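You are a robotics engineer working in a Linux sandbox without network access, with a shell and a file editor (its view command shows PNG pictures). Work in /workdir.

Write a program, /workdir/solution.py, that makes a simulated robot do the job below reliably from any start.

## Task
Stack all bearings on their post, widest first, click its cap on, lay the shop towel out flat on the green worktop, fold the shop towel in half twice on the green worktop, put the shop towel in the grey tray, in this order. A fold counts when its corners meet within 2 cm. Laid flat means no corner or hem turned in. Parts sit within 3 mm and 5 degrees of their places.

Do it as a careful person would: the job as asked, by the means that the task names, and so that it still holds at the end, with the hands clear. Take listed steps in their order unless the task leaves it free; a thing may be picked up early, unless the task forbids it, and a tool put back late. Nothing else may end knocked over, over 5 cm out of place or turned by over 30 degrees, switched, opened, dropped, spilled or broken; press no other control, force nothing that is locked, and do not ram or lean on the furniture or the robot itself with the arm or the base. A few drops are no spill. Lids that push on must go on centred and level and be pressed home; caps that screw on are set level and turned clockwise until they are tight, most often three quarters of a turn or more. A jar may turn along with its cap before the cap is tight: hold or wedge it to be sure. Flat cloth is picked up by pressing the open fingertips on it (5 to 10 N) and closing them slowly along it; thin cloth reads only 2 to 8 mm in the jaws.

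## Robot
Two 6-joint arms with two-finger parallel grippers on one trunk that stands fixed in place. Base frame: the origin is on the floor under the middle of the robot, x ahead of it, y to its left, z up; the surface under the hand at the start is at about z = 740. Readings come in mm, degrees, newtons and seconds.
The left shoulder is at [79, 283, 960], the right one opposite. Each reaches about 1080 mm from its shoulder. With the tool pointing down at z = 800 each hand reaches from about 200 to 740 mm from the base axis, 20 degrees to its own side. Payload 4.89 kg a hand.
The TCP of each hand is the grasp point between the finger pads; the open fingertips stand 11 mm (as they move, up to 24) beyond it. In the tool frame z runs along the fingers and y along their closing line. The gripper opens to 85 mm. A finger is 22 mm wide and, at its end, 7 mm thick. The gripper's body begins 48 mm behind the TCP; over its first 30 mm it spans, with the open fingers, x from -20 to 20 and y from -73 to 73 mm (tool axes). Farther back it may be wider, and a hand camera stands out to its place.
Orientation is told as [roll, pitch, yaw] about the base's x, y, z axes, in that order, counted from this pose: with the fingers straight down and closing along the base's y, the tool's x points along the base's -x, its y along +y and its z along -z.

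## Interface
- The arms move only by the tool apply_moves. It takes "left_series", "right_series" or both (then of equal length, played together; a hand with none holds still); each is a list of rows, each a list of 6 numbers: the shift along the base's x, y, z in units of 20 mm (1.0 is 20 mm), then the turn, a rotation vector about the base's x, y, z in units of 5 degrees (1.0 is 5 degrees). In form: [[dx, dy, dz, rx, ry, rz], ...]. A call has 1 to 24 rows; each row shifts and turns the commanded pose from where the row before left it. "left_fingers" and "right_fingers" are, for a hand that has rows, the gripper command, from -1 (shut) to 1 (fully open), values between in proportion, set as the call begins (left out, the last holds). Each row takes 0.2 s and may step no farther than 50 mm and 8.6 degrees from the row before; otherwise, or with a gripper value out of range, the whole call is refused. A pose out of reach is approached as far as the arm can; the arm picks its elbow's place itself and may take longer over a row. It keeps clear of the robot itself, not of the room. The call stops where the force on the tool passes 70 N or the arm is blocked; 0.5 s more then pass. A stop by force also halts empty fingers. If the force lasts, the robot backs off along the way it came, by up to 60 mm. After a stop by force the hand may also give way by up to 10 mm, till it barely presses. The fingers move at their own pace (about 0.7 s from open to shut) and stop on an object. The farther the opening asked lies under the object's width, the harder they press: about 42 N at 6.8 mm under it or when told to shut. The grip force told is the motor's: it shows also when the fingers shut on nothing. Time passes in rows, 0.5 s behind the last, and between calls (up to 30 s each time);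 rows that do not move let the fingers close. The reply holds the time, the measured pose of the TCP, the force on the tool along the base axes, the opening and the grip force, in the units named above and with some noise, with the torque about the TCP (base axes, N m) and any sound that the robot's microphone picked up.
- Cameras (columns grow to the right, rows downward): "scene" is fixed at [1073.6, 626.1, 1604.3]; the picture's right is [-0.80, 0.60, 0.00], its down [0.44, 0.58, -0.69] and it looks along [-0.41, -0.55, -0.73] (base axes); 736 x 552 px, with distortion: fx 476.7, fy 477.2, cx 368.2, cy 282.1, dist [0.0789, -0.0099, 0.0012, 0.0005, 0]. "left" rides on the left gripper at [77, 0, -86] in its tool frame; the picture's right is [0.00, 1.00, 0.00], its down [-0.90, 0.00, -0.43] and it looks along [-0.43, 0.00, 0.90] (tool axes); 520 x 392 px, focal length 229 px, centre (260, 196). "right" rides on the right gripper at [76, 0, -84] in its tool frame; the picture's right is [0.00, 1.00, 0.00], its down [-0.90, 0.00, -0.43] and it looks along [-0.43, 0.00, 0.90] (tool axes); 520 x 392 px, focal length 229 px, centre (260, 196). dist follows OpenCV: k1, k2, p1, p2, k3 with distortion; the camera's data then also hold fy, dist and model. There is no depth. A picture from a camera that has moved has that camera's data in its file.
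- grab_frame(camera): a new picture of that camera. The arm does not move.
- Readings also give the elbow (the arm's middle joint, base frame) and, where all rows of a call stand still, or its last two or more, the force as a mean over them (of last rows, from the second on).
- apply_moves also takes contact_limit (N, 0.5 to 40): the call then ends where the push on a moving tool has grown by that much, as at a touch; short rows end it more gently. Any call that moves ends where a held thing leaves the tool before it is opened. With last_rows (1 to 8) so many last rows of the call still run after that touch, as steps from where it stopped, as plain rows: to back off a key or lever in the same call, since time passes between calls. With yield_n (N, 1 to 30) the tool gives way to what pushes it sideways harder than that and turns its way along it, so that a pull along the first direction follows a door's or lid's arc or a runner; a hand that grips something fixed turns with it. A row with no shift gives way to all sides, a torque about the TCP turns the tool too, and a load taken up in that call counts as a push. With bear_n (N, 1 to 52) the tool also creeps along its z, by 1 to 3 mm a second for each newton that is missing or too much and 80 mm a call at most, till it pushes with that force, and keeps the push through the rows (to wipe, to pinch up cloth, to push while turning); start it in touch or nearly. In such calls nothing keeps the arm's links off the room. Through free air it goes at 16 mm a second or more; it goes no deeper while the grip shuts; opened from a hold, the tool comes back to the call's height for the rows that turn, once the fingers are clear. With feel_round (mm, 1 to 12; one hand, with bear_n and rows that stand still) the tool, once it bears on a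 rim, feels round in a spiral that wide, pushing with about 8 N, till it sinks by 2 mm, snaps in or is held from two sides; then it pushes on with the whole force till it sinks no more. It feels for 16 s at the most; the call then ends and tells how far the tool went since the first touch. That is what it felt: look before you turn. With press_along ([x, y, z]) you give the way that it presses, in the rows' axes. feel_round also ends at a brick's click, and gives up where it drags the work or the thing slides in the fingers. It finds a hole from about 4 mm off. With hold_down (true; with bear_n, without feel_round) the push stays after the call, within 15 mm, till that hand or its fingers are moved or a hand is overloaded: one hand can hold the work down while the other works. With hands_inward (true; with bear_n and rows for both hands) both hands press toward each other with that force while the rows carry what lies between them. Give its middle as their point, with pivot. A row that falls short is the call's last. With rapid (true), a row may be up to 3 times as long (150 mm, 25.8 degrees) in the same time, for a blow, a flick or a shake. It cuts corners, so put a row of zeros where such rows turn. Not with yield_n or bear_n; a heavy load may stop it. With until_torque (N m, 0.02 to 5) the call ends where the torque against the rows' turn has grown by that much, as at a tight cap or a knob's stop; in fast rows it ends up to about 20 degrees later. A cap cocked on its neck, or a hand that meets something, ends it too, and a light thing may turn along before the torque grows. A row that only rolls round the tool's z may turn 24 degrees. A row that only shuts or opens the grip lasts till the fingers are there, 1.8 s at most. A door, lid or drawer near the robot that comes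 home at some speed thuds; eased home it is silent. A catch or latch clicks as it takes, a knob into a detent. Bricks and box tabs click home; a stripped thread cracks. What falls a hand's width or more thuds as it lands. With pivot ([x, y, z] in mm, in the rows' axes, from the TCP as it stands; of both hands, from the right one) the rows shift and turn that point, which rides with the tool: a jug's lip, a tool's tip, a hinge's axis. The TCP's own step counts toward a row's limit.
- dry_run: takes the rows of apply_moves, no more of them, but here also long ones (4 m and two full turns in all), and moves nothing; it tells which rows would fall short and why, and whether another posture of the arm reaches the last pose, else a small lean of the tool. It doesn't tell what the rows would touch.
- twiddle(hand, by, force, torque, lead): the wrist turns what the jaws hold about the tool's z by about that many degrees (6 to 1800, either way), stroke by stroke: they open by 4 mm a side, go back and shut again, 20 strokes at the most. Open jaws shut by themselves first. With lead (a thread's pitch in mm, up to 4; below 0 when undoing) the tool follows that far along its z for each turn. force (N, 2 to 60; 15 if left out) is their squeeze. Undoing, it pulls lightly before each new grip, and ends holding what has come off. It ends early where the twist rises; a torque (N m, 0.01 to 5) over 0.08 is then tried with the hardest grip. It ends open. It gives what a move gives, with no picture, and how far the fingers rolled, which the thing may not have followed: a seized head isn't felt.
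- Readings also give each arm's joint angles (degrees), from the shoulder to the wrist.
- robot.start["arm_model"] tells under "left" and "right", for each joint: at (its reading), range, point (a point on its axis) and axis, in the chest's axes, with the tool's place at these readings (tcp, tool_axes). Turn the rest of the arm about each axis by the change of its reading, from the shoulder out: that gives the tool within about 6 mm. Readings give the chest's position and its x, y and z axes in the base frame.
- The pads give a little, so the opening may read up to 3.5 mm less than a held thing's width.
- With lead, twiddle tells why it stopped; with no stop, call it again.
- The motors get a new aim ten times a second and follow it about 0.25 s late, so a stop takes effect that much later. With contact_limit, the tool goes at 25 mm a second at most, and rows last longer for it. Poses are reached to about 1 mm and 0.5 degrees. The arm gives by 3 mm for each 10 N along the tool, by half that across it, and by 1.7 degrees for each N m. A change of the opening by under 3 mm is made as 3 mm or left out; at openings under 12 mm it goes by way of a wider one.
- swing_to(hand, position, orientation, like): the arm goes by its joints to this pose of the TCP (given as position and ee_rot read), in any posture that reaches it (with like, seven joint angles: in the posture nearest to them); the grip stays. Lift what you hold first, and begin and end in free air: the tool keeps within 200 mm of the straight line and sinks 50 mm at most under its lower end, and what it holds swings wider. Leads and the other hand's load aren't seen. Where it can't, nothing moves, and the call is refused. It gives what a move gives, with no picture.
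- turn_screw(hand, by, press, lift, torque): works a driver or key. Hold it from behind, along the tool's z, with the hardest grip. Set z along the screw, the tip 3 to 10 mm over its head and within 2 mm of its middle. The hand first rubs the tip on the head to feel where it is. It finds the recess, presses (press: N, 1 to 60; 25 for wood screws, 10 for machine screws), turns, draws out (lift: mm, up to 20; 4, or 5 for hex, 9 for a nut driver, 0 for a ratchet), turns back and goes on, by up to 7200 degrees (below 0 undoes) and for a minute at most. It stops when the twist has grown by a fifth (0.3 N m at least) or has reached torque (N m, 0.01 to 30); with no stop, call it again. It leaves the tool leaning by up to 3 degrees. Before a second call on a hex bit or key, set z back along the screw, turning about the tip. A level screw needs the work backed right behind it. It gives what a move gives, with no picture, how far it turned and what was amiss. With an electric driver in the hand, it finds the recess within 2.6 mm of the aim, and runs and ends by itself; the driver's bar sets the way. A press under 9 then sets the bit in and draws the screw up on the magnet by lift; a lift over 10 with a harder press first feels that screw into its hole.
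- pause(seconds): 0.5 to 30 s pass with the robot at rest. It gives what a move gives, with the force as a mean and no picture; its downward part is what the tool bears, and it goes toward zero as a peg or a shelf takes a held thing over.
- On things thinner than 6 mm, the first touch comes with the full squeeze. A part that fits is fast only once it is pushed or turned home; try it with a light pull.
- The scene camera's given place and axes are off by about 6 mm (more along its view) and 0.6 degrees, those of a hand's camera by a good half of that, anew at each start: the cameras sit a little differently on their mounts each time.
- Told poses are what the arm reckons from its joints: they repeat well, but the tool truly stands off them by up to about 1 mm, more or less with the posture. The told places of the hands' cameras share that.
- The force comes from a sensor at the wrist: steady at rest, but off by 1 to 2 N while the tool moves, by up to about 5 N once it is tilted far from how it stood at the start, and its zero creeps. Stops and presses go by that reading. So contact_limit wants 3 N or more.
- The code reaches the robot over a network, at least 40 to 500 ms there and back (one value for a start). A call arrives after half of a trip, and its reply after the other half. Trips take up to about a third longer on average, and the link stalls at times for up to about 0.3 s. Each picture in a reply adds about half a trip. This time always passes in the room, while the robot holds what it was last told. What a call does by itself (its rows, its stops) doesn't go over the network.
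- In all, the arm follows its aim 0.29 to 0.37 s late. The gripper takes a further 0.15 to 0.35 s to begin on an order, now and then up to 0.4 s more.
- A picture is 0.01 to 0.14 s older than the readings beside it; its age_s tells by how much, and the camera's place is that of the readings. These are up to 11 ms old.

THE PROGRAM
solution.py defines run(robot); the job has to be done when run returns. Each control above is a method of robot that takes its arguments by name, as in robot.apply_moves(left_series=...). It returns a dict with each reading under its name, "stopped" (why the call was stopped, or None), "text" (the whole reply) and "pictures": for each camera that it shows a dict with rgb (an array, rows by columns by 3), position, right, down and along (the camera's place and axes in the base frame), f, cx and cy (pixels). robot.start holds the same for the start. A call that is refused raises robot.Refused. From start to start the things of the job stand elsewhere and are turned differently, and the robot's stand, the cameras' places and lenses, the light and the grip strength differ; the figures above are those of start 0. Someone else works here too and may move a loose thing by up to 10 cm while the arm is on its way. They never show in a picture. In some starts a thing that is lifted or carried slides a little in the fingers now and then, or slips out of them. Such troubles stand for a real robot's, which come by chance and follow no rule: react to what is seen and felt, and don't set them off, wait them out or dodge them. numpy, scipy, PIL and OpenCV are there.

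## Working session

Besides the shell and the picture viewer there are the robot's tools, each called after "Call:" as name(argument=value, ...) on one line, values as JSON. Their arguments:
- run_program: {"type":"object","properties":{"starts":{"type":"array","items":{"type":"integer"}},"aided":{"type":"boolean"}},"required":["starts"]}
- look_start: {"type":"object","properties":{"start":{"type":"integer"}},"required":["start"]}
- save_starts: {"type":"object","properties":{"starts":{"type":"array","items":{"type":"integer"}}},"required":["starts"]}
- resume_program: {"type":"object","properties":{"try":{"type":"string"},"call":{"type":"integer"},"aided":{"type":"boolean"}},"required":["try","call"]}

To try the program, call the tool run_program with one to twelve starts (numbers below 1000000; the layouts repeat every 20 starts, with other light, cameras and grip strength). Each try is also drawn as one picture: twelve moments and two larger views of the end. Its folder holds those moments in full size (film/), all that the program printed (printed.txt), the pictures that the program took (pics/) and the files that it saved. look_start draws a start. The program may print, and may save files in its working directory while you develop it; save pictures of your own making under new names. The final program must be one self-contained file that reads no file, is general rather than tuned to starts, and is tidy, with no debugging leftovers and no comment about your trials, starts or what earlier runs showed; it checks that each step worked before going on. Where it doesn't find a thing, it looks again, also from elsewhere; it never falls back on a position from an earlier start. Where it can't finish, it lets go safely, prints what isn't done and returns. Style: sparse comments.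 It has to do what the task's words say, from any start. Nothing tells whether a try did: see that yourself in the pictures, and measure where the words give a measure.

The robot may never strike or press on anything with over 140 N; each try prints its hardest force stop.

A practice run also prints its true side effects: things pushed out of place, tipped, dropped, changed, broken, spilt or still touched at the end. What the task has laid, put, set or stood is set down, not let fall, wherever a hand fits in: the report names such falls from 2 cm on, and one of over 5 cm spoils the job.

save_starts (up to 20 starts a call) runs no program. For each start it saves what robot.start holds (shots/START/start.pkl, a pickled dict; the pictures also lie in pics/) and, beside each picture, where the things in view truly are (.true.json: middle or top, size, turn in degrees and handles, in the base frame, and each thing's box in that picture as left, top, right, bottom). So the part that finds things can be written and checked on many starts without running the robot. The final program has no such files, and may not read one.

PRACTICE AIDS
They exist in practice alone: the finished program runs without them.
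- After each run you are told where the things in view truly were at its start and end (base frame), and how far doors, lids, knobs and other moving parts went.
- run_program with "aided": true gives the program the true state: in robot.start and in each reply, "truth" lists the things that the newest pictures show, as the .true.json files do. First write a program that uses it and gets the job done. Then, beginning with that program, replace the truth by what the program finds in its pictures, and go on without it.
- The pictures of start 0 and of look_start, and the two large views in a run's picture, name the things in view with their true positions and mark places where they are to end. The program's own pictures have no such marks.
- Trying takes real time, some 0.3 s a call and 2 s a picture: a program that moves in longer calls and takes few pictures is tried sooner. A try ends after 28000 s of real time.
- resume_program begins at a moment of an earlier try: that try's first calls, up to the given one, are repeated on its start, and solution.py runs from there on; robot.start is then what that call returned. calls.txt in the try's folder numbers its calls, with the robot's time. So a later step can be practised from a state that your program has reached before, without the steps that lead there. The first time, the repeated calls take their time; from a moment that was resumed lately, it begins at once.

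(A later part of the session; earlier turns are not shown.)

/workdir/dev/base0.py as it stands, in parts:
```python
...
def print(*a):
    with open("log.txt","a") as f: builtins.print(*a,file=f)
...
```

```bash
cd /workdir && sed -n 150,320p src/p3_parts.py
```

```text
            steps.append(np.clip(step[..., 0] - step[..., 2], 0, None))
        return support(steps)

    best, clarity = climb(score, place[:2], (spread, spread), 8)
    return np.r_[best, place[2]], clarity


def blue_disc(plan):
    """The middle of the patch that looks most like the post's foot."""
    red, yellow, _ = chroma(plan.rgb)
    blue = (red + yellow < -0.015) & (yellow < 0.01) & plan.seen
    reach = int(62 / plan.scale)
    radius = plan.scale * np.hypot(*np.ogrid[-reach:reach + 1, -reach:reach + 1])
    kernel = 1.0 * ((radius > 24) & (radius < POST.width / 2)) - 0.5 * ((radius > 44) & (radius < 62))
    heat = fftconvolve(blue * 1.0, kernel, "same")
    return plan.place(np.unravel_index(heat.argmax(), heat.shape))


def box_support(views, box, guesses, reach=6):
    """How well a box stands out from the green for guesses [x, y, yaw]; where the towel adjoins, it does not count."""
    along = np.linspace(-0.45, 0.45, 20)[:, None]
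    normals = np.repeat([(1, 0), (0, 1), (-1, 0), (0, -1)], 20, 0)
    outline = (normals / 2 + np.tile(along, (4, 1)) * normals[:, ::-1]) * box.sides
    turn = np.exp(1j * np.radians(guesses[:, 2:]))
    points, out = (guesses[:, :2] @ (1, 1j))[:, None] + turn * (outline @ (1, 1j)), turn * (normals @ (1, 1j))
    points = np.dstack([points.real, points.imag, np.full(points.shape, TOP)])
    out = np.dstack([out.real, out.imag, 0 * out.real])
    steps = []
    for view in views:
        edge = points + box.height * UP * (((view.origin - points) * out).sum(-1, keepdims=True) < 0)
        beyond, within = (view.sample(edge + way * reach * out, view.tones()) for way in (1, -1))
        step = np.clip((beyond - within) @ (-1.0, 1.2, -0.2), -0.1, 0.24)
        red = [tones[..., 0] - tones[..., 1] > 0.25 for tones in (beyond, within)]
        steps.append(np.where(red[0], np.nan, step * ~red[1]))
    return support(steps)


def fit_box(views, box, guesses):
    """The place of a box of known size, near the best of the guesses."""
    best = guesses[box_support(views, box, guesses, 16).argmax()]
    for reach in (12, 5, 2):
        best = climb(lambda boxes: box_support(views, box, boxes, reach), best, (reach, reach, reach / 3), 6)[0]
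    first = direction(best[2])
    return Item(centre=best[:2], axes=np.array([first, perp(first)]), sides=box.sides, yaw=best[2],
                score=box_support(views, box, best[None])[0])


def outside(box, xy):
    """How far places lie outside a rectangle; below zero within it."""
    beyond = abs((np.asarray(xy)[..., :2] - box.centre) @ box.axes.T) - box.sides / 2
    return np.linalg.norm(np.maximum(beyond, 0), axis=-1) + np.minimum(beyond.max(-1), 0)


def overview(rig, shift=0.0):
    """Views of the whole worktop from both hands."""
    views = []
    for left, right, pitch in (((500, 330), (500, -130), 18), ((720, 170), (720, -330), -6), ((480, 60), (500, -560), 18)):
        stands = {"left": pose(left, 1100, 0, pitch), "right": pose(right, 1100, 0, pitch)}
        rig.travel({hand: shifted(p, -abs(shift), shift, -abs(shift)) for hand, p in stands.items()}, WIDE_OPEN)
        for hand in HANDS:
            rig.calibrate(hand)
            views.append(rig.look(hand))
    dbg_views("overview", views, mount=rig.mount)
    return views


class Bench:
    """Where the worktop and the fixed things on it are, from an overview."""

    def __init__(self, views):
        area = (120, -1000), (1150, 700), TOP, 2.0
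        self.plan = plan = Plan(views, *area)
        bare = largest(morph(np.any([greens(Plan([view], *area).rgb) for view in views], 0), cv2.MORPH_OPEN, 5))
        if bare.sum() < 4e4:
            raise Unfinished("the green worktop is not in sight")
        cells = np.argwhere(bare)
        rows, columns = bare[bare.sum(1) > 100], bare[:, bare.sum(0) > 100]
        near = plan.place((np.percentile(columns.argmax(0), 25), np.percentile(rows.argmax(1), 25)))
        far = plan.place((cells[:, 0].max(), rows.shape[1] - np.percentile(rows[:, ::-1].argmax(1), 25)))
        self.front = near[0]
        self.worktop = Item(centre=(near + far) / 2, axes=np.eye(2), sides=far - near)
        self.places = plan.place(np.moveaxis(np.indices(bare.shape), 0, -1))
        covered = ~bare & morph(plan.seen, cv2.MORPH_ERODE, 7) & (outside(self.worktop, self.places) < -6)
        red, yellow, _ = chroma(plan.rgb, 2)
        warmth = red + yellow - np.median((red + yellow)[bare])
        towel = morph((red > 0.1) & (yellow < 0.5 * red), cv2.MORPH_OPEN, 3)
        towel = morph(largest(morph(towel, cv2.MORPH_CLOSE, 11)), cv2.MORPH_DILATE, 25)
        self.board = fit_box(views, BOARD, self.guesses(covered & ~towel & (warmth > 0.085) & (yellow > 0.05)))
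        self.tray = fit_box(views, TRAY, self.guesses(covered & (abs(warmth - 0.03) < 0.05)))
        other = covered & ~towel & (outside(self.board, self.places) > 45) & (outside(self.tray, self.places) > 15)
        self.room = 2.0 * ndimage.distance_transform_edt(~morph(other, cv2.MORPH_OPEN, 9))
        self.post = None
        self.find_post(views)

    def guesses(self, mask):
        mask = ndimage.binary_fill_holes(largest(morph(mask, cv2.MORPH_OPEN, 5)))
        if mask.sum() < 4000:
            raise Unfinished("the board or the tray is not in sight")
        steps = range(-120, 121, 20)
        return np.r_[rectangle(self.places[mask]).centre, 0] + list(itertools.product(steps, steps, range(0, 180, 9)))

    def floor(self, xy):
        return DECK if outside(self.board, xy) < 0 else TOP + TRAY.floor * (outside(self.tray, xy) < 0)

    def find_tray(self, views):
        """Notes the tray's new place and gives True, if the views show that it was moved."""
        known = np.r_[self.tray.centre, self.tray.yaw]
        steps = range(-112, 113, 16)
        near, far = (fit_box(views, TRAY, known + np.array(list(offsets)))
                     for offsets in ([(0, 0, 0)], itertools.product(steps, steps, range(-42, 43, 7))))
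        found = max(near, far, key=lambda fit: fit.score)
        moved = found.score > max(0.12, box_support(views, TRAY, known[None])[0] + 0.05)
        dbg("   tray", known, box_support(views, TRAY, known[None])[0] * 100, near.centre, near.score * 100, far.centre, far.score * 100, moved)
        if moved:
            self.tray = found
        return moved

    def find_post(self, views):
        """Notes the middle of the top of the post's foot, if the views show it."""
        guess = blue_disc(Plan(views, self.board.centre - 270, self.board.centre + 270, DECK + POST.foot, 1.5))
        post, clarity = fit_post(views, np.r_[guess, self.floor(guess) + POST.foot], 3.0)
        dbg("   post", post, clarity)
        if clarity > 0.12:
            self.post = post
        elif self.post is None:
            raise Unfinished("the post is not in sight")
        return clarity > 0.12

    def gap(self, p, opening, loose=(), post=True):
        """How far a hand at this pose keeps off the things on the worktop; loose ones are (place, radius, top)."""
        pads = [(x, way * (opening / 2 + 3.5), tip_reach(opening) - back, 4)
                for way in (1, -1) for x in (-7, 0, 7) for back in (4, 16, 30)]
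        shape = np.vstack([pads, HAND_BALLS[1:]])
        middles = p[:3] + shape[:, :3] @ axes(p).T
        xy = middles[:, :2]
        if post:
            loose = [*loose, *((self.post, radius, self.post[2] + top) for radius, top in POST.outline)]
        things = [(outside(self.board, xy), DECK), (abs(outside(self.tray, xy) + 3) - 3, RIM),
                  (self.plan.values(self.room, xy) + 0.5, TOP + 60),
                  *((np.linalg.norm(xy - place[:2], axis=1) - radius, top) for place, radius, top in loose)]
        return min((np.hypot(np.maximum(aside, 0), np.maximum(middles[:, 2] - top, 0)) - shape[:, 3]).min()
                   for aside, top in things)

    def clear(self, p, opening):
        return self.gap(p, opening) > 0.5

    def clearance(self, xy):
        """How far places on the worktop lie from the things on it and from its edge."""
        return np.min([outside(self.board, xy), outside(self.tray, xy), -outside(self.worktop, xy),
                       self.plan.values(self.room, xy)], 0)

    def place_for(self, x, outline):
        """A place for an outline between board and tray, as far toward the robot's middle as a margin allows."""
        edges = np.vstack([np.linspace(a, b, 20) for a, b in zip(outline, np.roll(outline, 1, 0))])
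        places = [np.array([x, y]) for y in np.arange(self.tray.centre[1] + 170, self.board.centre[1] - 140)]
        return max(places, key=lambda place: min(self.clearance(place + edges).min(), 40) - 0.02 * abs(place[1]))


def find_bench(rig):
    """Looks the worktop over, from other places if need be."""
    for shift in (0, 50):
        try:
            return Bench(overview(rig, shift))
        except Unfinished:
            continue
    return Bench(overview(rig, -70))
```

```bash
cd /workdir && cat dev/m62.py dev/rx.sh dev/t_show.py dev/smoke2.py; for s in 76 77 78 80 81; do echo == $s; grep -E "^(GAPS|FLAT|HALF|QUARTER|STOWED|UNFIN|fold|END|   short|   tips|slide|draw)" runs/036_start$s/log.txt | cut -c1-200; done
```

```text
def wrench(rig, hand):
    return np.r_[rig.force(hand), rig.state[hand + "_wrist_torque"]]

def lever(rig, hand, zero):
    w = wrench(rig, hand) - zero
    p = rig.pose(hand)
    t = 1000 * w[3:] - np.cross(tips(p, rig.opening(hand)) - p[:3], w[:3])
    return np.array([-t[1], t[0]]) / max(w[2], 1.0), w

def corner(tip, sx, sy):
    hems = np.array([(sx, 0), (0, sy)], float)
    return Item(tip=np.array(tip, float), hems=hems, inward=unit(hems.sum(0)), blunt=0)

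def note(rig, hand, hold, zero, tag):
    d, w = lever(rig, hand, zero)
    p = rig.pose(hand)
    with np.printoptions(precision=2):
        dbg('>>', tag, 'lever', d @ hold.inward, d @ perp(hold.inward), 'w', w, 'rot', p[3:], 'z', tips(p, rig.opening(hand))[2], 'o', rig.opening(hand))

def run(robot):
    dbg(time.time(), P); dbg_truth(robot.start)
    rig, bench = restore(robot)
    job = Folder(rig, bench)
    hand = 'left'
    c = corner(P.get('tip', (819.6, -14.6)), -1, -1)
    width = P['bite'] + 4
    hold = hold_at(c.tip, c.inward, P['bite'] / 2 - 2, width, 2)
    hold.step = P['step']
    p = [q for q in job.stances(hand, hold, 90) if abs(q[5] + 45) < 30][0]
    rig.move({hand: shifted(p, dz=20)}, {hand: width})
    rig.stay([hand], 2); zero = wrench(rig, hand)
    job.press_on({hand: hold}, {hand: p}, {hand: width})
    note(rig, hand, hold, zero, 'pressed')
    if P['force'] != 8:
        rig.stay([hand], 4, bear_n=P['force']); note(rig, hand, hold, zero, 'pressed')
    for k, opening in enumerate((*np.linspace(width, 13, int(width / 8))[1:], 0)):
        job.sweep({hand: hold}, {hand: p}, {hand: opening}, P['force'], step=P['steps'][k] if 'steps' in P else None)
        note(rig, hand, hold, zero, f'open {opening}')
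        dbg_corners(rig, 'swept')
    rig.move({hand: shifted(rig.pose(hand), dz=14)}, {hand: 0}, step=8)
    dbg_corners(rig, 'pinched')
    rig.move({hand: shifted(rig.pose(hand), -40, 0, 45)}, step=12)
    dbg_corners(rig, 'lifted'); dbg(tips(rig.pose(hand)), rig.opening(hand))
    dbg(time.time())
#!/bin/bash
# usage: rx.sh STATE MAIN 'python lines'
cd /workdir; (cat dev/state_$1.py $2; echo; echo "$3") > /tmp/main_x.py; dev/build.sh /tmp/main_x.py
import sys, pickle, cv2, numpy as np
exec(open('dev/load.py').read())
rows = []
for f in sys.argv[2:]:
    o, T = pickle.load(open(f, 'rb'))
    row = []
    for h, (p, tool, op) in zip(HANDS, o['views']):
        v = View(p, tool, op).remounted(o['mount'][h])
        im = v.rgb.copy()
        for i, c in enumerate(T['shop towel']['own_corners']):
            q = v.project(np.array(c, float))
            if (abs(q) < 2000).all(): cv2.circle(im, tuple(int(x) for x in q), 4, (0, 255, 255) if i % 2 else (255, 0, 255), 1)
        row.append(im)
    rows.append(np.hstack(row))
n = int(sys.argv[1])
while len(rows) % n: rows.append(rows[0] * 0)
im = np.vstack([np.hstack(rows[i:i + n]) for i in range(0, len(rows), n)])
cv2.imwrite('pics/m.png', im[..., ::-1])
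# synthetic cloth states, to catch Python errors in the fold and transfer code
import pickle,sys,glob,numpy as np,inspect,cv2
sys.path.insert(0,'/workdir/dev')
from fake import Fake
R='/workdir/runs/029_start%s/'%sys.argv[1]
g={}; exec(open('/workdir/solution.py').read(),g)
L=lambda f: pickle.load(open(R+f+'.pkl','rb'))[0]['views']
OV=L('overview_00')
class F(Fake):
    def grab_frame(s,camera):
        i=int(camera=='right')
        if camera=='scene': return {'truth':s.start['truth']}
        p=np.array(s.s[camera+'_position'])
        v=min(OV[i::2],key=lambda v:np.linalg.norm(v[1][:3]-p))
        return {'pictures':{camera:v[0]},'truth':s.start['truth']}
def synth(c,sx,sy,ang=0):
    P=g['Plan'].__new__(g['Plan']); P.low=np.array(c)-300.; P.scale=1.0
    P.rgb=np.zeros((600,600,3),np.float32)+(110,140,112); P.seen=np.ones((600,600),bool)
    P.rgb[300-sx//2:300+sx//2,300-sy//2:300+sy//2]=(180,60,55)
    if ang: P.rgb=cv2.warpAffine(P.rgb,cv2.getRotationMatrix2D((300,300),ang,1),(600,600),borderMode=cv2.BORDER_REPLICATE)
    return g['Cloth'](P)
S={'size':(400,400),'c':None}
def survey(s,layers=1,place=None,views=()):
    names=[f.function for f in inspect.stack()]
    c=s.spot if place is None else place
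    size={1:(400,400),2:S.get('two',(200,400)),4:(200,200)}[layers]
    return synth(c,*size,S.get('ang',0) if 'stow' in names else 0)
g['ClothHands'].survey=survey
sl=g['ClothHands'].slide
def slide(s,*a):
    S['two']=(400,200)
    if a[3]==4: S['ang']=S.get('ang',0)+a[2]
    return sl(s,*a)
g['ClothHands'].slide=slide
g['StackJob'].stack=lambda *a: None; g['StackJob'].cap=lambda *a: None
g['corner_seen']=lambda v,c,z: g['Item'](**{**vars(c),'shift':np.zeros(2)})
g['Cloth'].margin=lambda s: 46
g['Cloth'].first_kind=lambda s: int(sys.argv[2])
g['Bench'].find_tray=lambda *a: False
o=g['Spreader'].spread
def spread(s,c): o(s,c); s.released=[np.array([800.,30])]
g['Spreader'].spread=spread
g['run'](F(int(sys.argv[1]),[R+'survey_00.pkl']))
== 76
FLAT 124.5 1798231051.33
fold 1 [(132, 20), (42, 20)]
   tips [831.1 120.3 753.5] [ 806.3 -234.3  750.4] 1.7 2.4 [ 0.  -0.6 -0.7]
   short left [-0.5  1.5] held 33.5 end 11.0 short 14.0 tip [458.5 154.3] [491.1 139.9 761.4] 1.7
   short right [ 1. -9.] held 31.54 end 3.0 short 6.0 tip [ 438.  -246.4] [ 470.8 -225.   761.7] 2.4
   short left [0. 0.] held 19.59 end -3.0 short 0.0 tip [458.5 154.3] [476.8 134.7 761.3] 1.7
   short right [-1.   0.5] held 26.3 end -2.0 short 1.0 tip [ 437.1 -245.8] [ 464.3 -229.6  761.5] 2.4
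GAPS released [  5.  13. 392. 392. 396. 396.] 0.51
GAPS fold1 [  6.   7. 390. 393. 394. 397.] 0.51
HALF True -90
slide [544.8 -48.8] [604.8 -63.8] [625.   -0.3] -87.05 6.42
GAPS slid [  5.   8. 391. 394. 394. 397.] 0.5
fold 2 [(-44, 20), (45, 20)]
   tips [793.3  75.5 751.8] [791.7 -73.6 750.7] 3.7 3.1 [-0.2 -0.7 -0.5]
   short left [-1.  -5.5] held 34.89 end 11.0 short 10.0 tip [422.4 101.2] [457.3  77.  762.3] 3.1
   short right [-3.5 -5. ] held 34.7 end 8.0 short 7.0 tip [ 425.5 -100.3] [460.8 -77.2 762.7] 3.1
   short left [0. 0.] held 25.74 end 2.0 short 1.0 tip [422.4 101.2] [448.2  78.  763.2] 3.1
   short right [0.5 0. ] held 26.11 end 0.0 short -1.0 tip [ 426.  -100.3] [452.7 -77.8 763. ] 3.1
GAPS released [ 7.  8. 13. 16. 16. 21.] 0.26
GAPS fold2 [ 6.  7.  7.  8. 12. 12.] 0.26
QUARTER True 294.1
slide [521.5  -1.1] [ 773.9 -172.4] [ 773.9 -172.4] -76.0 15.25
GAPS lined [ 7.  7.  8. 10. 12. 13.] 0.26
draw [ 710.4 -294.7] [-0.5 -0.9] [ 718.5 -278.6  764.     5.     0.   -26.6]
GAPS pinched [ 7.  9.  9. 11. 13. 15.] 0.25
GAPS tray [ 8. 11. 12. 13. 16. 18.] 0.27
STOWED True
END 351.7 1798232017.92
== 77
FLAT 337.7 1798231700.11
fold 1 [(-43, 10), (47, 20)]
   tips [802.3  -5.3 750.3] [ 809.6 -355.3  751.7] 2.0 2.0 [-0.1 -0.3 -0.1]
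   short left [-13.   9.] held 45.47 end 13.0 short 16.0 tip [427.7   4.7] [473.1  -1.  761.7] 2.0
   short right [ 4.5 -2.5] held 28.99 end 4.0 short 7.0 tip [ 441.5 -386.7] [ 470.1 -368.6  762.1] 2.0
   short left [ 2.5 -2. ] held 25.85 end -7.0 short -4.0 tip [430.3   6.7] [456.2  -7.9 760.8] 2.0
   short right [-0.5  0. ] held 22.85 end -2.0 short 1.0 tip [ 441.  -386.7] [ 463.6 -373.3  761. ] 2.0
GAPS released [  4.  10. 384. 387. 391. 394.] 0.5
GAPS fold1 [  4.   9. 388. 391. 394. 397.] 0.51
HALF True 90
slide [ 529.9 -185. ] [ 739.9 -185. ] [ 625.  -114.3] 86.89 104.77
GAPS slid [  3.   9. 387. 389. 395. 397.] 0.51
fold 2 [(-46, 20), (45, 20)]
   tips [798.2 -45.8 750.5] [ 798.  -193.2  751.9] 2.7 2.7 [-0.3 -0.7 -0.1]
   short left [-0.5  5. ] held 34.02 end 18.0 short 17.0 tip [427.5 -20.3] [461.4 -41.  762.8] 3.1
   short right [ 0.  -0.5] held 33.64 end 18.0 short 17.0 tip [ 428.  -217.5] [ 461.  -190.6  763.1] 2.7
   short left [ 1.5 -0.5] held 16.05 end -1.0 short -2.0 tip [429.  -19.8] [444.9 -44.4 763.1] 3.1
   short right [ 0.5 -1. ] held 16.86 end 2.0 short 1.0 tip [ 428.5 -218.5] [ 444.8 -194.1  762. ] 2.7
GAPS released [ 6.  7.  8. 13. 15. 21.] 0.26
GAPS fold2 [ 4.  8. 17. 17. 24. 24.] 0.26
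QUARTER True 515.3
slide [502.6 -99.8] [ 572.6 -211.2] [ 572.6 -211.2] -156.73 6.58
GAPS lined [ 8. 16. 23. 23. 33. 40.] 0.27
slide [ 571.6 -204.7] [ 572.6 -211.2] [ 572.6 -211.2] -14.62 0.33
GAPS lined [ 8. 17. 22. 24. 32. 40.] 0.27
draw [ 532.8 -344.9] [-0.3 -0.9] [ 537.9 -327.7  764.     5.     0.   -16.4]
GAPS pinched [ 7. 17. 21. 23. 32. 39.] 0.25
GAPS tray [ 4. 18. 28. 31. 44. 47.] 0.27
STOWED True
END 591.5 1798232731.74
== 78
slide [ 635.8 -127.5] [ 635.8 -142.5] [ 625.  -138.3] 2.68 55.88
slide [ 634.8 -150.5] [ 625.  -138.3] [ 625.  -138.3] -3.37 40.55
FLAT 325.3 1798231553.1
fold 1 [(-44, 20), (47, 20)]
   tips [809.6  28.8 750.7] [ 812.7 -315.2  749.9] 2.5 2.9 [ 0.4 -1.4 -0.4]
   short left [0.5 4. ] held 31.26 end 4.0 short 7.0 tip [437.5  41.4] [469.   27.3 762.2] 2.5
   short right [-9.5  8. ] held 42.81 end 11.0 short 14.0 tip [ 433.  -342.9] [ 475.5 -331.1  762.1] 2.9
   short left [0. 0.] held 24.68 end -4.0 short -1.0 tip [437.5  41.4] [462.4  28.2 761.2] 2.5
   short right [ 0.  -0.5] held 29.26 end -1.0 short 2.0 tip [ 433.  -343.4] [ 461.9 -328.2  760.6] 2.9
GAPS released [ 15.  20. 375. 383. 383. 390.] 0.5
GAPS fold1 [  6.  11. 388. 388. 392. 392.] 0.5
HALF True 90
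slide [ 533.7 -155.3] [ 653.7 -140.3] [625.  -66.3] 90.17 75.75
GAPS slid [  6.  12. 388. 389. 392. 393.] 0.51
fold 2 [(-46, 20), (45, 20)]
   tips [798.7   2.3 751.1] [ 795.3 -139.6  751.5] 2.9 2.9 [-0.4 -0.6  0.3]
   short left [1. 1.] held 31.36 end 5.0 short 4.0 tip [428.   30.2] [459.7   5.4 762.5] 2.9
   short right [-4.   2.5] held 37.17 end 12.0 short 11.0 tip [ 423.  -164.5] [ 459.9 -140.1  762.2] 2.9
   short left [0. 0.] held 27.36 end -2.0 short -3.0 tip [428.   30.2] [455.6   5.6 762.7] 2.9
   short right [0. 0.] held 26.74 end 3.0 short 2.0 tip [ 423.  -164.5] [ 449.5 -140.1  763.4] 2.9
GAPS released [ 5.  8.  8. 13. 19. 20.] 0.25
GAPS fold2 [ 3. 10. 10. 16. 18. 20.] 0.26
QUARTER True 504.5
slide [513.5 -71.3] [ 542.2 -180.7] [ 542.2 -180.7] -158.11 5.65
GAPS lined [ 3.  4. 17. 19. 19. 21.] 0.26
draw [ 507.1 -312.6] [-0.4 -0.9] [ 511.7 -295.2  764.     5.     0.   -14.6]
GAPS pinched [ 3.  4. 17. 19. 19. 21.] 0.25
GAPS tray [ 3. 10. 14. 16. 24. 25.] 0.26
STOWED True
END 565.0 1798232537.69
== 80
FLAT 142.7 1798231013.2
fold 1 [(-44, 20), (47, 20)]
   tips [813.6  17.6 749.6] [ 818.2 -328.8  750.9] 2.1 2.1 [ 0.   0.3 -0.3]
   short left [ 2.5 -0.5] held 29.29 end 16.0 short 19.0 tip [443.6  27.3] [473.2  17.1 761.7] 1.5
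   short right [0. 1.] held 32.92 end 12.0 short 15.0 tip [ 454.  -361.6] [ 486.6 -350.4  762. ] 2.1
   short left [0. 0.] held 10.7 end -1.0 short 2.0 tip [443.6  27.3] [454.6  16.8 761.6] 1.5
   short right [ 0.  -3.5] held 17.52 end -3.0 short 0.0 tip [ 454.2 -365.1] [ 471.3 -350.6  760.8] 2.1
GAPS released [  7.   9. 386. 391. 392. 397.] 0.51
GAPS fold1 [  3.   7. 387. 389. 393. 395.] 0.51
HALF True 90
slide [ 543.7 -166.7] [ 633.7 -166.7] [625.  -50.7] 88.44 10.31
GAPS slid [  3.   7. 388. 390. 395. 397.] 0.52
fold 2 [(-44, 20), (47, 20)]
   tips [796.   22.  750.3] [ 795.5 -115.3  751.5] 2.4 3.3 [ 0.2  0.5 -1.1]
   short left [-4.  5.] held 37.87 end 19.0 short 18.0 tip [421.8  41.6] [459.5  19.3 762.3] 2.4
   short right [-3.  1.] held 34.26 end 21.0 short 20.0 tip [ 428.9 -146.9] [ 464.  -122.4  762.6] 3.3
   short left [ 1.  -0.5] held 20.29 end -1.0 short -2.0 tip [422.8  42.1] [442.9  17.6 763.1] 2.4
   short right [-0.5  0.5] held 13.04 end 1.0 short 0.0 tip [ 428.4 -146.4] [ 442.2 -123.4  762.7] 3.3
GAPS released [ 7. 19. 25. 26. 27. 35.] 0.27
GAPS fold2 [ 7. 15. 17. 20. 20. 26.] 0.28
QUARTER True 366.1
slide [513.1 -55.1] [ 764.7 -234.2] [ 764.7 -234.2] -161.66 19.45
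GAPS lined [ 6. 16. 19. 21. 21. 26.] 0.27
draw [ 712.1 -361.9] [-0.5 -0.9] [ 719.  -345.2  764.     5.     0.   -22.7]
GAPS pinched [ 7. 19. 20. 21. 22. 26.] 0.25
GAPS tray [ 5. 21. 21. 22. 26. 29.] 0.26
STOWED True
END 441.5 1798232149.49
== 81
FLAT 371.6 1798231882.93
fold 1 [(134, 20), (46, 20)]
   tips [808.3 -20.9 751. ] [ 807.4 -371.3  749.8] 1.6 1.9 [0.  0.  0.2]
   short left [ 4.5 -1. ] held 29.08 end 10.0 short 13.0 tip [439.1   3.4] [467.8 -15.5 761.4] 1.6
   short right [ 0. 11.] held 33.44 end 7.0 short 10.0 tip [ 440.8 -383.1] [ 474.1 -376.3  761.7] 1.9
   short left [0. 0.] held 15.8 end 0.0 short 3.0 tip [439.1   3.4] [454.7  -9.4 761.2] 1.6
   short right [0.5 0. ] held 22.6 end -5.0 short -2.0 tip [ 441.3 -383.1] [ 463.7 -370.   760.9] 1.9
   short left [-0.5 -0.5] held 13.16 end -1.0 short 2.0 tip [438.6   3.9] [451.5  -9.1 761.3] 1.6
   short right [ 0.  -0.5] held 22.75 end -7.0 short -4.0 tip [ 441.3 -383.6] [ 463.9 -370.2  761. ] 1.9
GAPS released [  5.  11. 388. 388. 394. 394.] 0.51
GAPS fold1 [  5.  11. 390. 392. 395. 397.] 0.5
HALF True -90
slide [ 532.5 -190.6] [ 592.5 -205.6] [ 625.  -115.4] -89.65 13.12
GAPS slid [  4.  11. 390. 392. 395. 398.] 0.51
fold 2 [(-43, 20), (47, 20)]
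   tips [793.3 -37.4 751.3] [ 793.8 -187.2  750.5] 3.1 7.6 [0.4 0.3 0.4]
   short left [-3.  2.] held 36.65 end 12.0 short 11.0 tip [419.3 -23.4] [456.  -39.6 763.4] 2.9
   short right [-3.  -0.5] held 35.13 end 7.0 short 6.0 tip [ 423.2 -214.4] [ 459.  -196.4  763.1] 8.8
   short left [0.5 0. ] held 25.47 end 2.0 short 1.0 tip [419.8 -23.4] [445.3 -41.4 762.2] 2.9
   short right [1. 0.] held 26.69 end -2.0 short -3.0 tip [ 424.2 -214.5] [ 451.5 -198.   762.7] 8.8
GAPS released [ 7. 12. 13. 15. 20. 21.] 0.26
GAPS fold2 [ 6. 11. 13. 14. 14. 17.] 0.26
QUARTER True 554.9
slide [ 504.3 -122.7] [ 724.3 -290.1] [ 724.3 -290.1] -82.59 13.82
GAPS lined [ 4.  9. 11. 13. 13. 14.] 0.26
draw [ 645.4 -404.2] [-0.6 -0.8] [ 655.5 -389.3  764.     5.     0.   -34.2]
GAPS pinched [ 4. 10. 13. 14. 14. 15.] 0.25
GAPS tray [ 3.  5. 13. 14. 15. 15.] 0.26
STOWED True
END 614.7 1798232799.19
```

```bash
cd /workdir && cat dev/t_tab.py; python3 - <<'E'
import re,ast,numpy as np
np.set_printoptions(precision=0,suppress=True,linewidth=200)
for s in (76,77,78,80,81):
    print('==',s)
    L=open(f'runs/036_start{s}/log.txt').read().split('\n')
    i0=max(i for i,l in enumerate(L) if l.startswith('HALF'))
    last=None
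    for l in L[i0-12:]:
        m=re.match(r'\s+TRUE (\w+) (\[\[.*\]\])',l)
        if m:
            C=np.array(ast.literal_eval(m.group(2)))
            print('%-9s'%m.group(1),*[str(c) for c in C])
        elif l.startswith(('fold','slide','draw','iron')): print(l[:120])
E
```

```text
import sys, re, glob, ast, numpy as np
np.set_printoptions(precision=0, suppress=True, linewidth=200)
for d in sorted(sum((glob.glob(f'runs/{r}_start*') for r in sys.argv[1:]), [])):
    L = open(d + '/log.txt').read().split('\n')
    ev = []
    for l in L:
        m = re.match(r'\s+TRUE (\w+) (\[\[.*\]\])', l)
        if m: ev.append((m.group(1), np.array(ast.literal_eval(m.group(2)), float)))
    for i, (t, C) in enumerate(ev):
        if t == 'landed':
            j = max(k for k in range(i) if ev[k][0] == 'pinched')
            pre, pin = ev[j - 1][1], ev[j][1]
            post = [c for t2, c in ev[i + 1:] if t2 == 'survey'][:2]
            if not post: continue
            mv = np.flatnonzero(np.linalg.norm(C - pre, axis=1) > 100)
            D = np.linalg.norm(pre[:, None] - pre, axis=-1) + np.eye(4) * 999
            n = 2 if D.min() < 120 else 1
            print(d[5:], 'fold', n, *[f'| c{k} pre {pre[k,2]-741:3.0f} pin {pin[k,2]-741:3.0f} post {post[0][k,2]-741:3.0f}' for k in mv], '| others', [int(post[0][k,2]-741) for k in range(4) if k not in mv],
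                  'xy', np.sort([np.linalg.norm((post[0][a] - post[0][b])[:2]) for a in range(4) for b in range(a)])[:2 if n == 1 else 6])
== 76
patted    [ 437 -244  741] [ 435 -240  740] [459 153 740] [454 150 741]
ironed    [ 437 -243  747] [ 435 -240  741] [459 153 741] [454 150 742]
survey    [ 437 -243  747] [ 435 -240  741] [459 153 741] [454 150 742]
slide [544.8 -48.8] [604.8 -63.8] [625.   -0.3] -87.05 6.42
survey    [423  94 748] [426  96 741] [820  97 741] [817 101 742]
fold 2 [(-44, 20), (45, 20)]
seen      [423  94 748] [426  96 741] [820  97 741] [817 101 742]
pinched   [423  94 748] [426  96 741] [795  75 756] [793  78 752]
lifted    [424  95 748] [426  97 741] [728  74 805] [727  78 800]
seen      [424  95 748] [426  98 741] [520  78 766] [524  79 763]
landing   [424  96 748] [426  98 741] [454  75 765] [458  77 762]
landing   [424  96 748] [426  98 741] [444  76 766] [448  78 763]
landed    [424  96 748] [426  98 741] [444  76 766] [448  78 763]
released  [424  96 748] [426  98 741] [433  87 750] [435  88 757]
iron (array([422.4, 101.2]), 0) (array([ 426. , -100.3]), 0)
patted    [423  97 741] [426  99 740] [428  93 748] [424 100 741]
ironed    [423  97 747] [426  99 741] [428  93 751] [426  98 753]
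patted    [423  97 747] [426  99 741] [428  92 751] [426  97 753]
ironed    [423  97 747] [426  99 741] [428  92 751] [426  97 753]
survey    [423  97 747] [426  99 741] [428  92 751] [426  97 753]
slide [521.5  -1.1] [ 773.9 -172.4] [ 773.9 -172.4] -76.0 15.25
survey    [832 -46 747] [834 -48 741] [835 -55 751] [833 -49 754]
draw [ 710.4 -294.7] [-0.5 -0.9] [ 718.5 -278.6  764.     5.     0.   -26.6]
pinched   [831 -47 747] [834 -48 741] [831 -58 749] [830 -51 755]
drawn     [ 653 -355  752] [ 657 -355  745] [ 649 -367  753] [ 646 -357  759]
survey    [ 654 -354  752] [ 657 -354  745] [ 650 -366  753] [ 646 -357  759]
== 77
patted    [ 442 -384  740] [426  11 740] [421   2 741] [ 444 -387  741]
ironed    [ 442 -384  741] [426  10 746] [421   3 746] [ 444 -387  742]
survey    [ 442 -384  741] [426  10 746] [421   3 746] [ 444 -387  742]
slide [ 529.9 -185. ] [ 739.9 -185. ] [ 625.  -114.3] 86.89 104.77
survey    [ 822 -213  741] [ 427 -211  747] [ 435 -216  747] [ 824 -211  742]
fold 2 [(-46, 20), (45, 20)]
seen      [ 822 -213  741] [ 427 -211  747] [ 435 -216  747] [ 824 -211  742]
pinched   [ 799 -193  755] [ 428 -210  746] [ 435 -215  747] [ 802 -191  757]
lifted    [ 731 -192  804] [ 428 -210  746] [ 435 -215  747] [ 733 -189  806]
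seen      [ 527 -192  767] [ 428 -211  746] [ 435 -215  747] [ 525 -190  769]
landing   [ 459 -190  766] [ 428 -211  745] [ 434 -215  746] [ 457 -189  768]
landing   [ 443 -193  766] [ 427 -211  744] [ 434 -215  744] [ 441 -192  767]
landed    [ 443 -193  766] [ 427 -211  744] [ 434 -215  744] [ 441 -192  767]
released  [ 431 -208  745] [ 428 -211  741] [ 434 -215  742] [ 420 -203  751]
iron (array([429. , -19.8]), 0) (array([ 428.5, -218.5]), 0)
patted    [ 414 -191  745] [ 424 -201  741] [ 431 -204  742] [ 413 -194  751]
ironed    [ 413 -191  745] [ 423 -201  741] [ 431 -204  742] [ 410 -196  749]
patted    [ 409 -193  748] [ 422 -201  741] [ 429 -205  742] [ 408 -197  749]
ironed    [ 409 -193  748] [ 422 -201  741] [ 429 -205  742] [ 408 -197  749]
survey    [ 409 -193  748] [ 422 -201  741] [ 429 -205  742] [ 408 -197  749]
slide [502.6 -99.8] [ 572.6 -211.2] [ 572.6 -211.2] -156.73 6.58
survey    [603 -85 741] [571 -78 741] [563 -80 742] [584 -77 751]
slide [ 571.6 -204.7] [ 572.6 -211.2] [ 572.6 -211.2] -14.62 0.33
survey    [627 -98 741] [597 -86 741] [589 -86 742] [611 -87 751]
draw [ 532.8 -344.9] [-0.3 -0.9] [ 537.9 -327.7  764.     5.     0.   -16.4]
pinched   [627 -97 741] [597 -85 741] [590 -85 742] [611 -87 751]
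drawn     [ 506 -426  746] [ 468 -407  757] [ 464 -409  758] [ 494 -419  757]
survey    [ 506 -426  746] [ 468 -407  757] [ 464 -409  757] [ 494 -418  756]
== 78
patted    [ 434 -349  740] [435  43 740] [434  40 741] [ 434 -355  743]
ironed    [ 433 -350  744] [436  42 741] [435  38 751] [ 436 -350  749]
survey    [ 433 -350  744] [436  42 741] [435  38 751] [ 436 -350  749]
slide [ 533.7 -155.3] [ 653.7 -140.3] [625.  -66.3] 90.17 75.75
survey    [ 821 -168  745] [ 429 -166  741] [ 433 -167  752] [ 822 -164  749]
fold 2 [(-46, 20), (45, 20)]
seen      [ 821 -168  745] [ 429 -166  741] [ 433 -167  752] [ 822 -164  749]
pinched   [ 795 -141  759] [ 429 -166  741] [ 433 -166  752] [ 796 -140  763]
lifted    [ 728 -140  808] [ 429 -166  741] [ 433 -166  752] [ 729 -139  812]
seen      [ 525 -142  772] [ 427 -165  741] [ 432 -166  752] [ 525 -142  776]
landing   [ 458 -141  770] [ 427 -165  741] [ 432 -166  752] [ 457 -142  774]
landing   [ 447 -141  771] [ 427 -165  741] [ 431 -166  752] [ 446 -142  775]
landed    [ 447 -141  771] [ 427 -165  741] [ 431 -166  752] [ 446 -142  775]
released  [ 429 -160  747] [ 427 -165  741] [ 430 -167  744] [ 421 -151  752]
iron (array([428. ,  30.2]), 0) (array([ 423. , -164.5]), 0)
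patted    [ 429 -162  747] [ 427 -165  741] [ 430 -167  744] [ 421 -150  752]
ironed    [ 429 -162  747] [ 427 -165  741] [ 430 -167  744] [ 421 -150  752]
patted    [ 423 -169  741] [ 429 -163  740] [ 432 -165  741] [ 413 -158  740]
ironed    [ 422 -170  744] [ 429 -163  741] [ 431 -165  742] [ 413 -157  747]
survey    [ 422 -170  744] [ 429 -163  741] [ 431 -165  742] [ 413 -157  747]
slide [513.5 -71.3] [ 542.2 -180.7] [ 542.2 -180.7] -158.11 5.65
survey    [579 -52 748] [564 -53 741] [561 -54 744] [582 -52 747]
draw [ 507.1 -312.6] [-0.4 -0.9] [ 511.7 -295.2  764.     5.     0.   -14.6]
pinched   [580 -51 748] [565 -52 741] [562 -53 744] [583 -52 748]
drawn     [ 436 -375  753] [ 423 -369  752] [ 421 -372  753] [ 445 -378  753]
survey    [ 436 -375  752] [ 423 -369  752] [ 421 -371  752] [ 445 -378  753]
== 80
patted    [ 454 -366  741] [ 453 -367  740] [445  28 740] [442  22 741]
ironed    [ 453 -365  743] [ 453 -367  741] [445  28 741] [442  22 742]
survey    [ 453 -365  743] [ 453 -367  741] [445  28 741] [442  22 742]
slide [ 543.7 -166.7] [ 633.7 -166.7] [625.  -50.7] 88.44 10.31
survey    [ 822 -147  743] [ 824 -147  741] [ 427 -148  741] [ 434 -150  742]
fold 2 [(-44, 20), (47, 20)]
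seen      [ 822 -147  743] [ 824 -147  741] [ 427 -148  741] [ 434 -150  742]
pinched   [ 787 -128  774] [ 792 -119  750] [ 427 -148  741] [ 434 -150  742]
lifted    [ 725 -132  823] [ 728 -121  800] [ 427 -148  741] [ 434 -150  742]
seen      [ 541 -136  786] [ 534 -124  762] [ 427 -148  741] [ 434 -150  742]
landing   [ 472 -139  785] [ 467 -124  762] [ 427 -148  741] [ 433 -150  742]
landing   [ 450 -140  785] [ 445 -125  762] [ 427 -147  741] [ 433 -150  742]
landed    [ 450 -140  785] [ 445 -125  762] [ 427 -147  741] [ 433 -150  742]
released  [ 409 -148  748] [ 437 -128  755] [ 427 -148  741] [ 433 -151  742]
iron (array([422.8,  42.1]), 0) (array([ 428.4, -146.4]), 0)
patted    [ 408 -148  746] [ 436 -128  755] [ 427 -148  741] [ 433 -151  742]
ironed    [ 408 -148  746] [ 437 -128  755] [ 427 -148  741] [ 433 -151  742]
patted    [ 406 -148  741] [ 420 -144  743] [ 426 -149  740] [ 432 -152  741]
ironed    [ 406 -149  745] [ 423 -142  754] [ 426 -148  741] [ 432 -151  742]
survey    [ 406 -149  745] [ 423 -142  754] [ 426 -148  741] [ 432 -151  742]
slide [513.1 -55.1] [ 764.7 -234.2] [ 764.7 -234.2] -161.66 19.45
survey    [ 829 -110  745] [ 816 -123  755] [ 810 -117  741] [ 804 -117  742]
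draw [ 712.1 -361.9] [-0.5 -0.9] [ 719.  -345.2  764.     5.     0.   -22.7]
pinched   [ 830 -116  746] [ 815 -130  755] [ 811 -118  741] [ 804 -118  742]
drawn     [ 666 -438  750] [ 650 -446  759] [ 643 -430  745] [ 639 -433  747]
survey    [ 667 -438  750] [ 650 -446  759] [ 643 -430  745] [ 639 -433  747]
== 81
patted    [ 433 -388  741] [ 441 -395  740] [439   2 740] [434   4 741]
ironed    [ 432 -388  750] [ 442 -393  751] [439   2 741] [434   4 741]
survey    [ 432 -388  750] [ 442 -393  751] [439   2 741] [434   4 741]
slide [ 532.5 -190.6] [ 592.5 -205.6] [ 625.  -115.4] -89.65 13.12
survey    [425 -24 749] [420 -34 750] [815 -18 741] [817 -15 742]
fold 2 [(-43, 20), (47, 20)]
seen      [425 -24 749] [420 -34 750] [815 -18 741] [817 -15 742]
pinched   [426 -22 750] [421 -33 751] [793 -37 750] [792 -35 753]
lifted    [425 -23 750] [420 -33 751] [726 -38 799] [724 -36 802]
seen      [424 -23 750] [419 -34 751] [523 -39 763] [524 -37 765]
landing   [423 -24 750] [418 -35 751] [456 -41 762] [456 -39 765]
landing   [422 -24 750] [417 -35 751] [445 -43 761] [445 -41 764]
landed    [422 -24 750] [417 -35 751] [445 -43 761] [445 -41 764]
released  [422 -24 746] [416 -34 747] [428 -32 755] [433 -32 760]
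iron (array([419.8, -23.4]), 0) (array([ 424.2, -214.5]), 0)
patted    [421 -26 740] [415 -34 741] [427 -18 741] [413 -23 741]
ironed    [420 -24 741] [415 -33 742] [425 -15 746] [416 -23 753]
patted    [416 -29 741] [411 -38 741] [407 -33 752] [410 -28 751]
ironed    [416 -29 741] [410 -38 741] [405 -33 753] [409 -29 752]
survey    [416 -29 741] [410 -38 741] [405 -33 753] [409 -29 752]
slide [ 504.3 -122.7] [ 724.3 -290.1] [ 724.3 -290.1] -82.59 13.82
survey    [ 799 -183  741] [ 790 -180  741] [ 796 -176  752] [ 799 -178  751]
draw [ 645.4 -404.2] [-0.6 -0.8] [ 655.5 -389.3  764.     5.     0.   -34.2]
pinched   [ 800 -183  741] [ 791 -179  741] [ 797 -175  753] [ 800 -177  752]
drawn     [ 605 -469  748] [ 600 -466  747] [ 600 -470  761] [ 602 -471  761]
survey    [ 605 -468  747] [ 600 -466  747] [ 600 -470  761] [ 603 -471  760]
```

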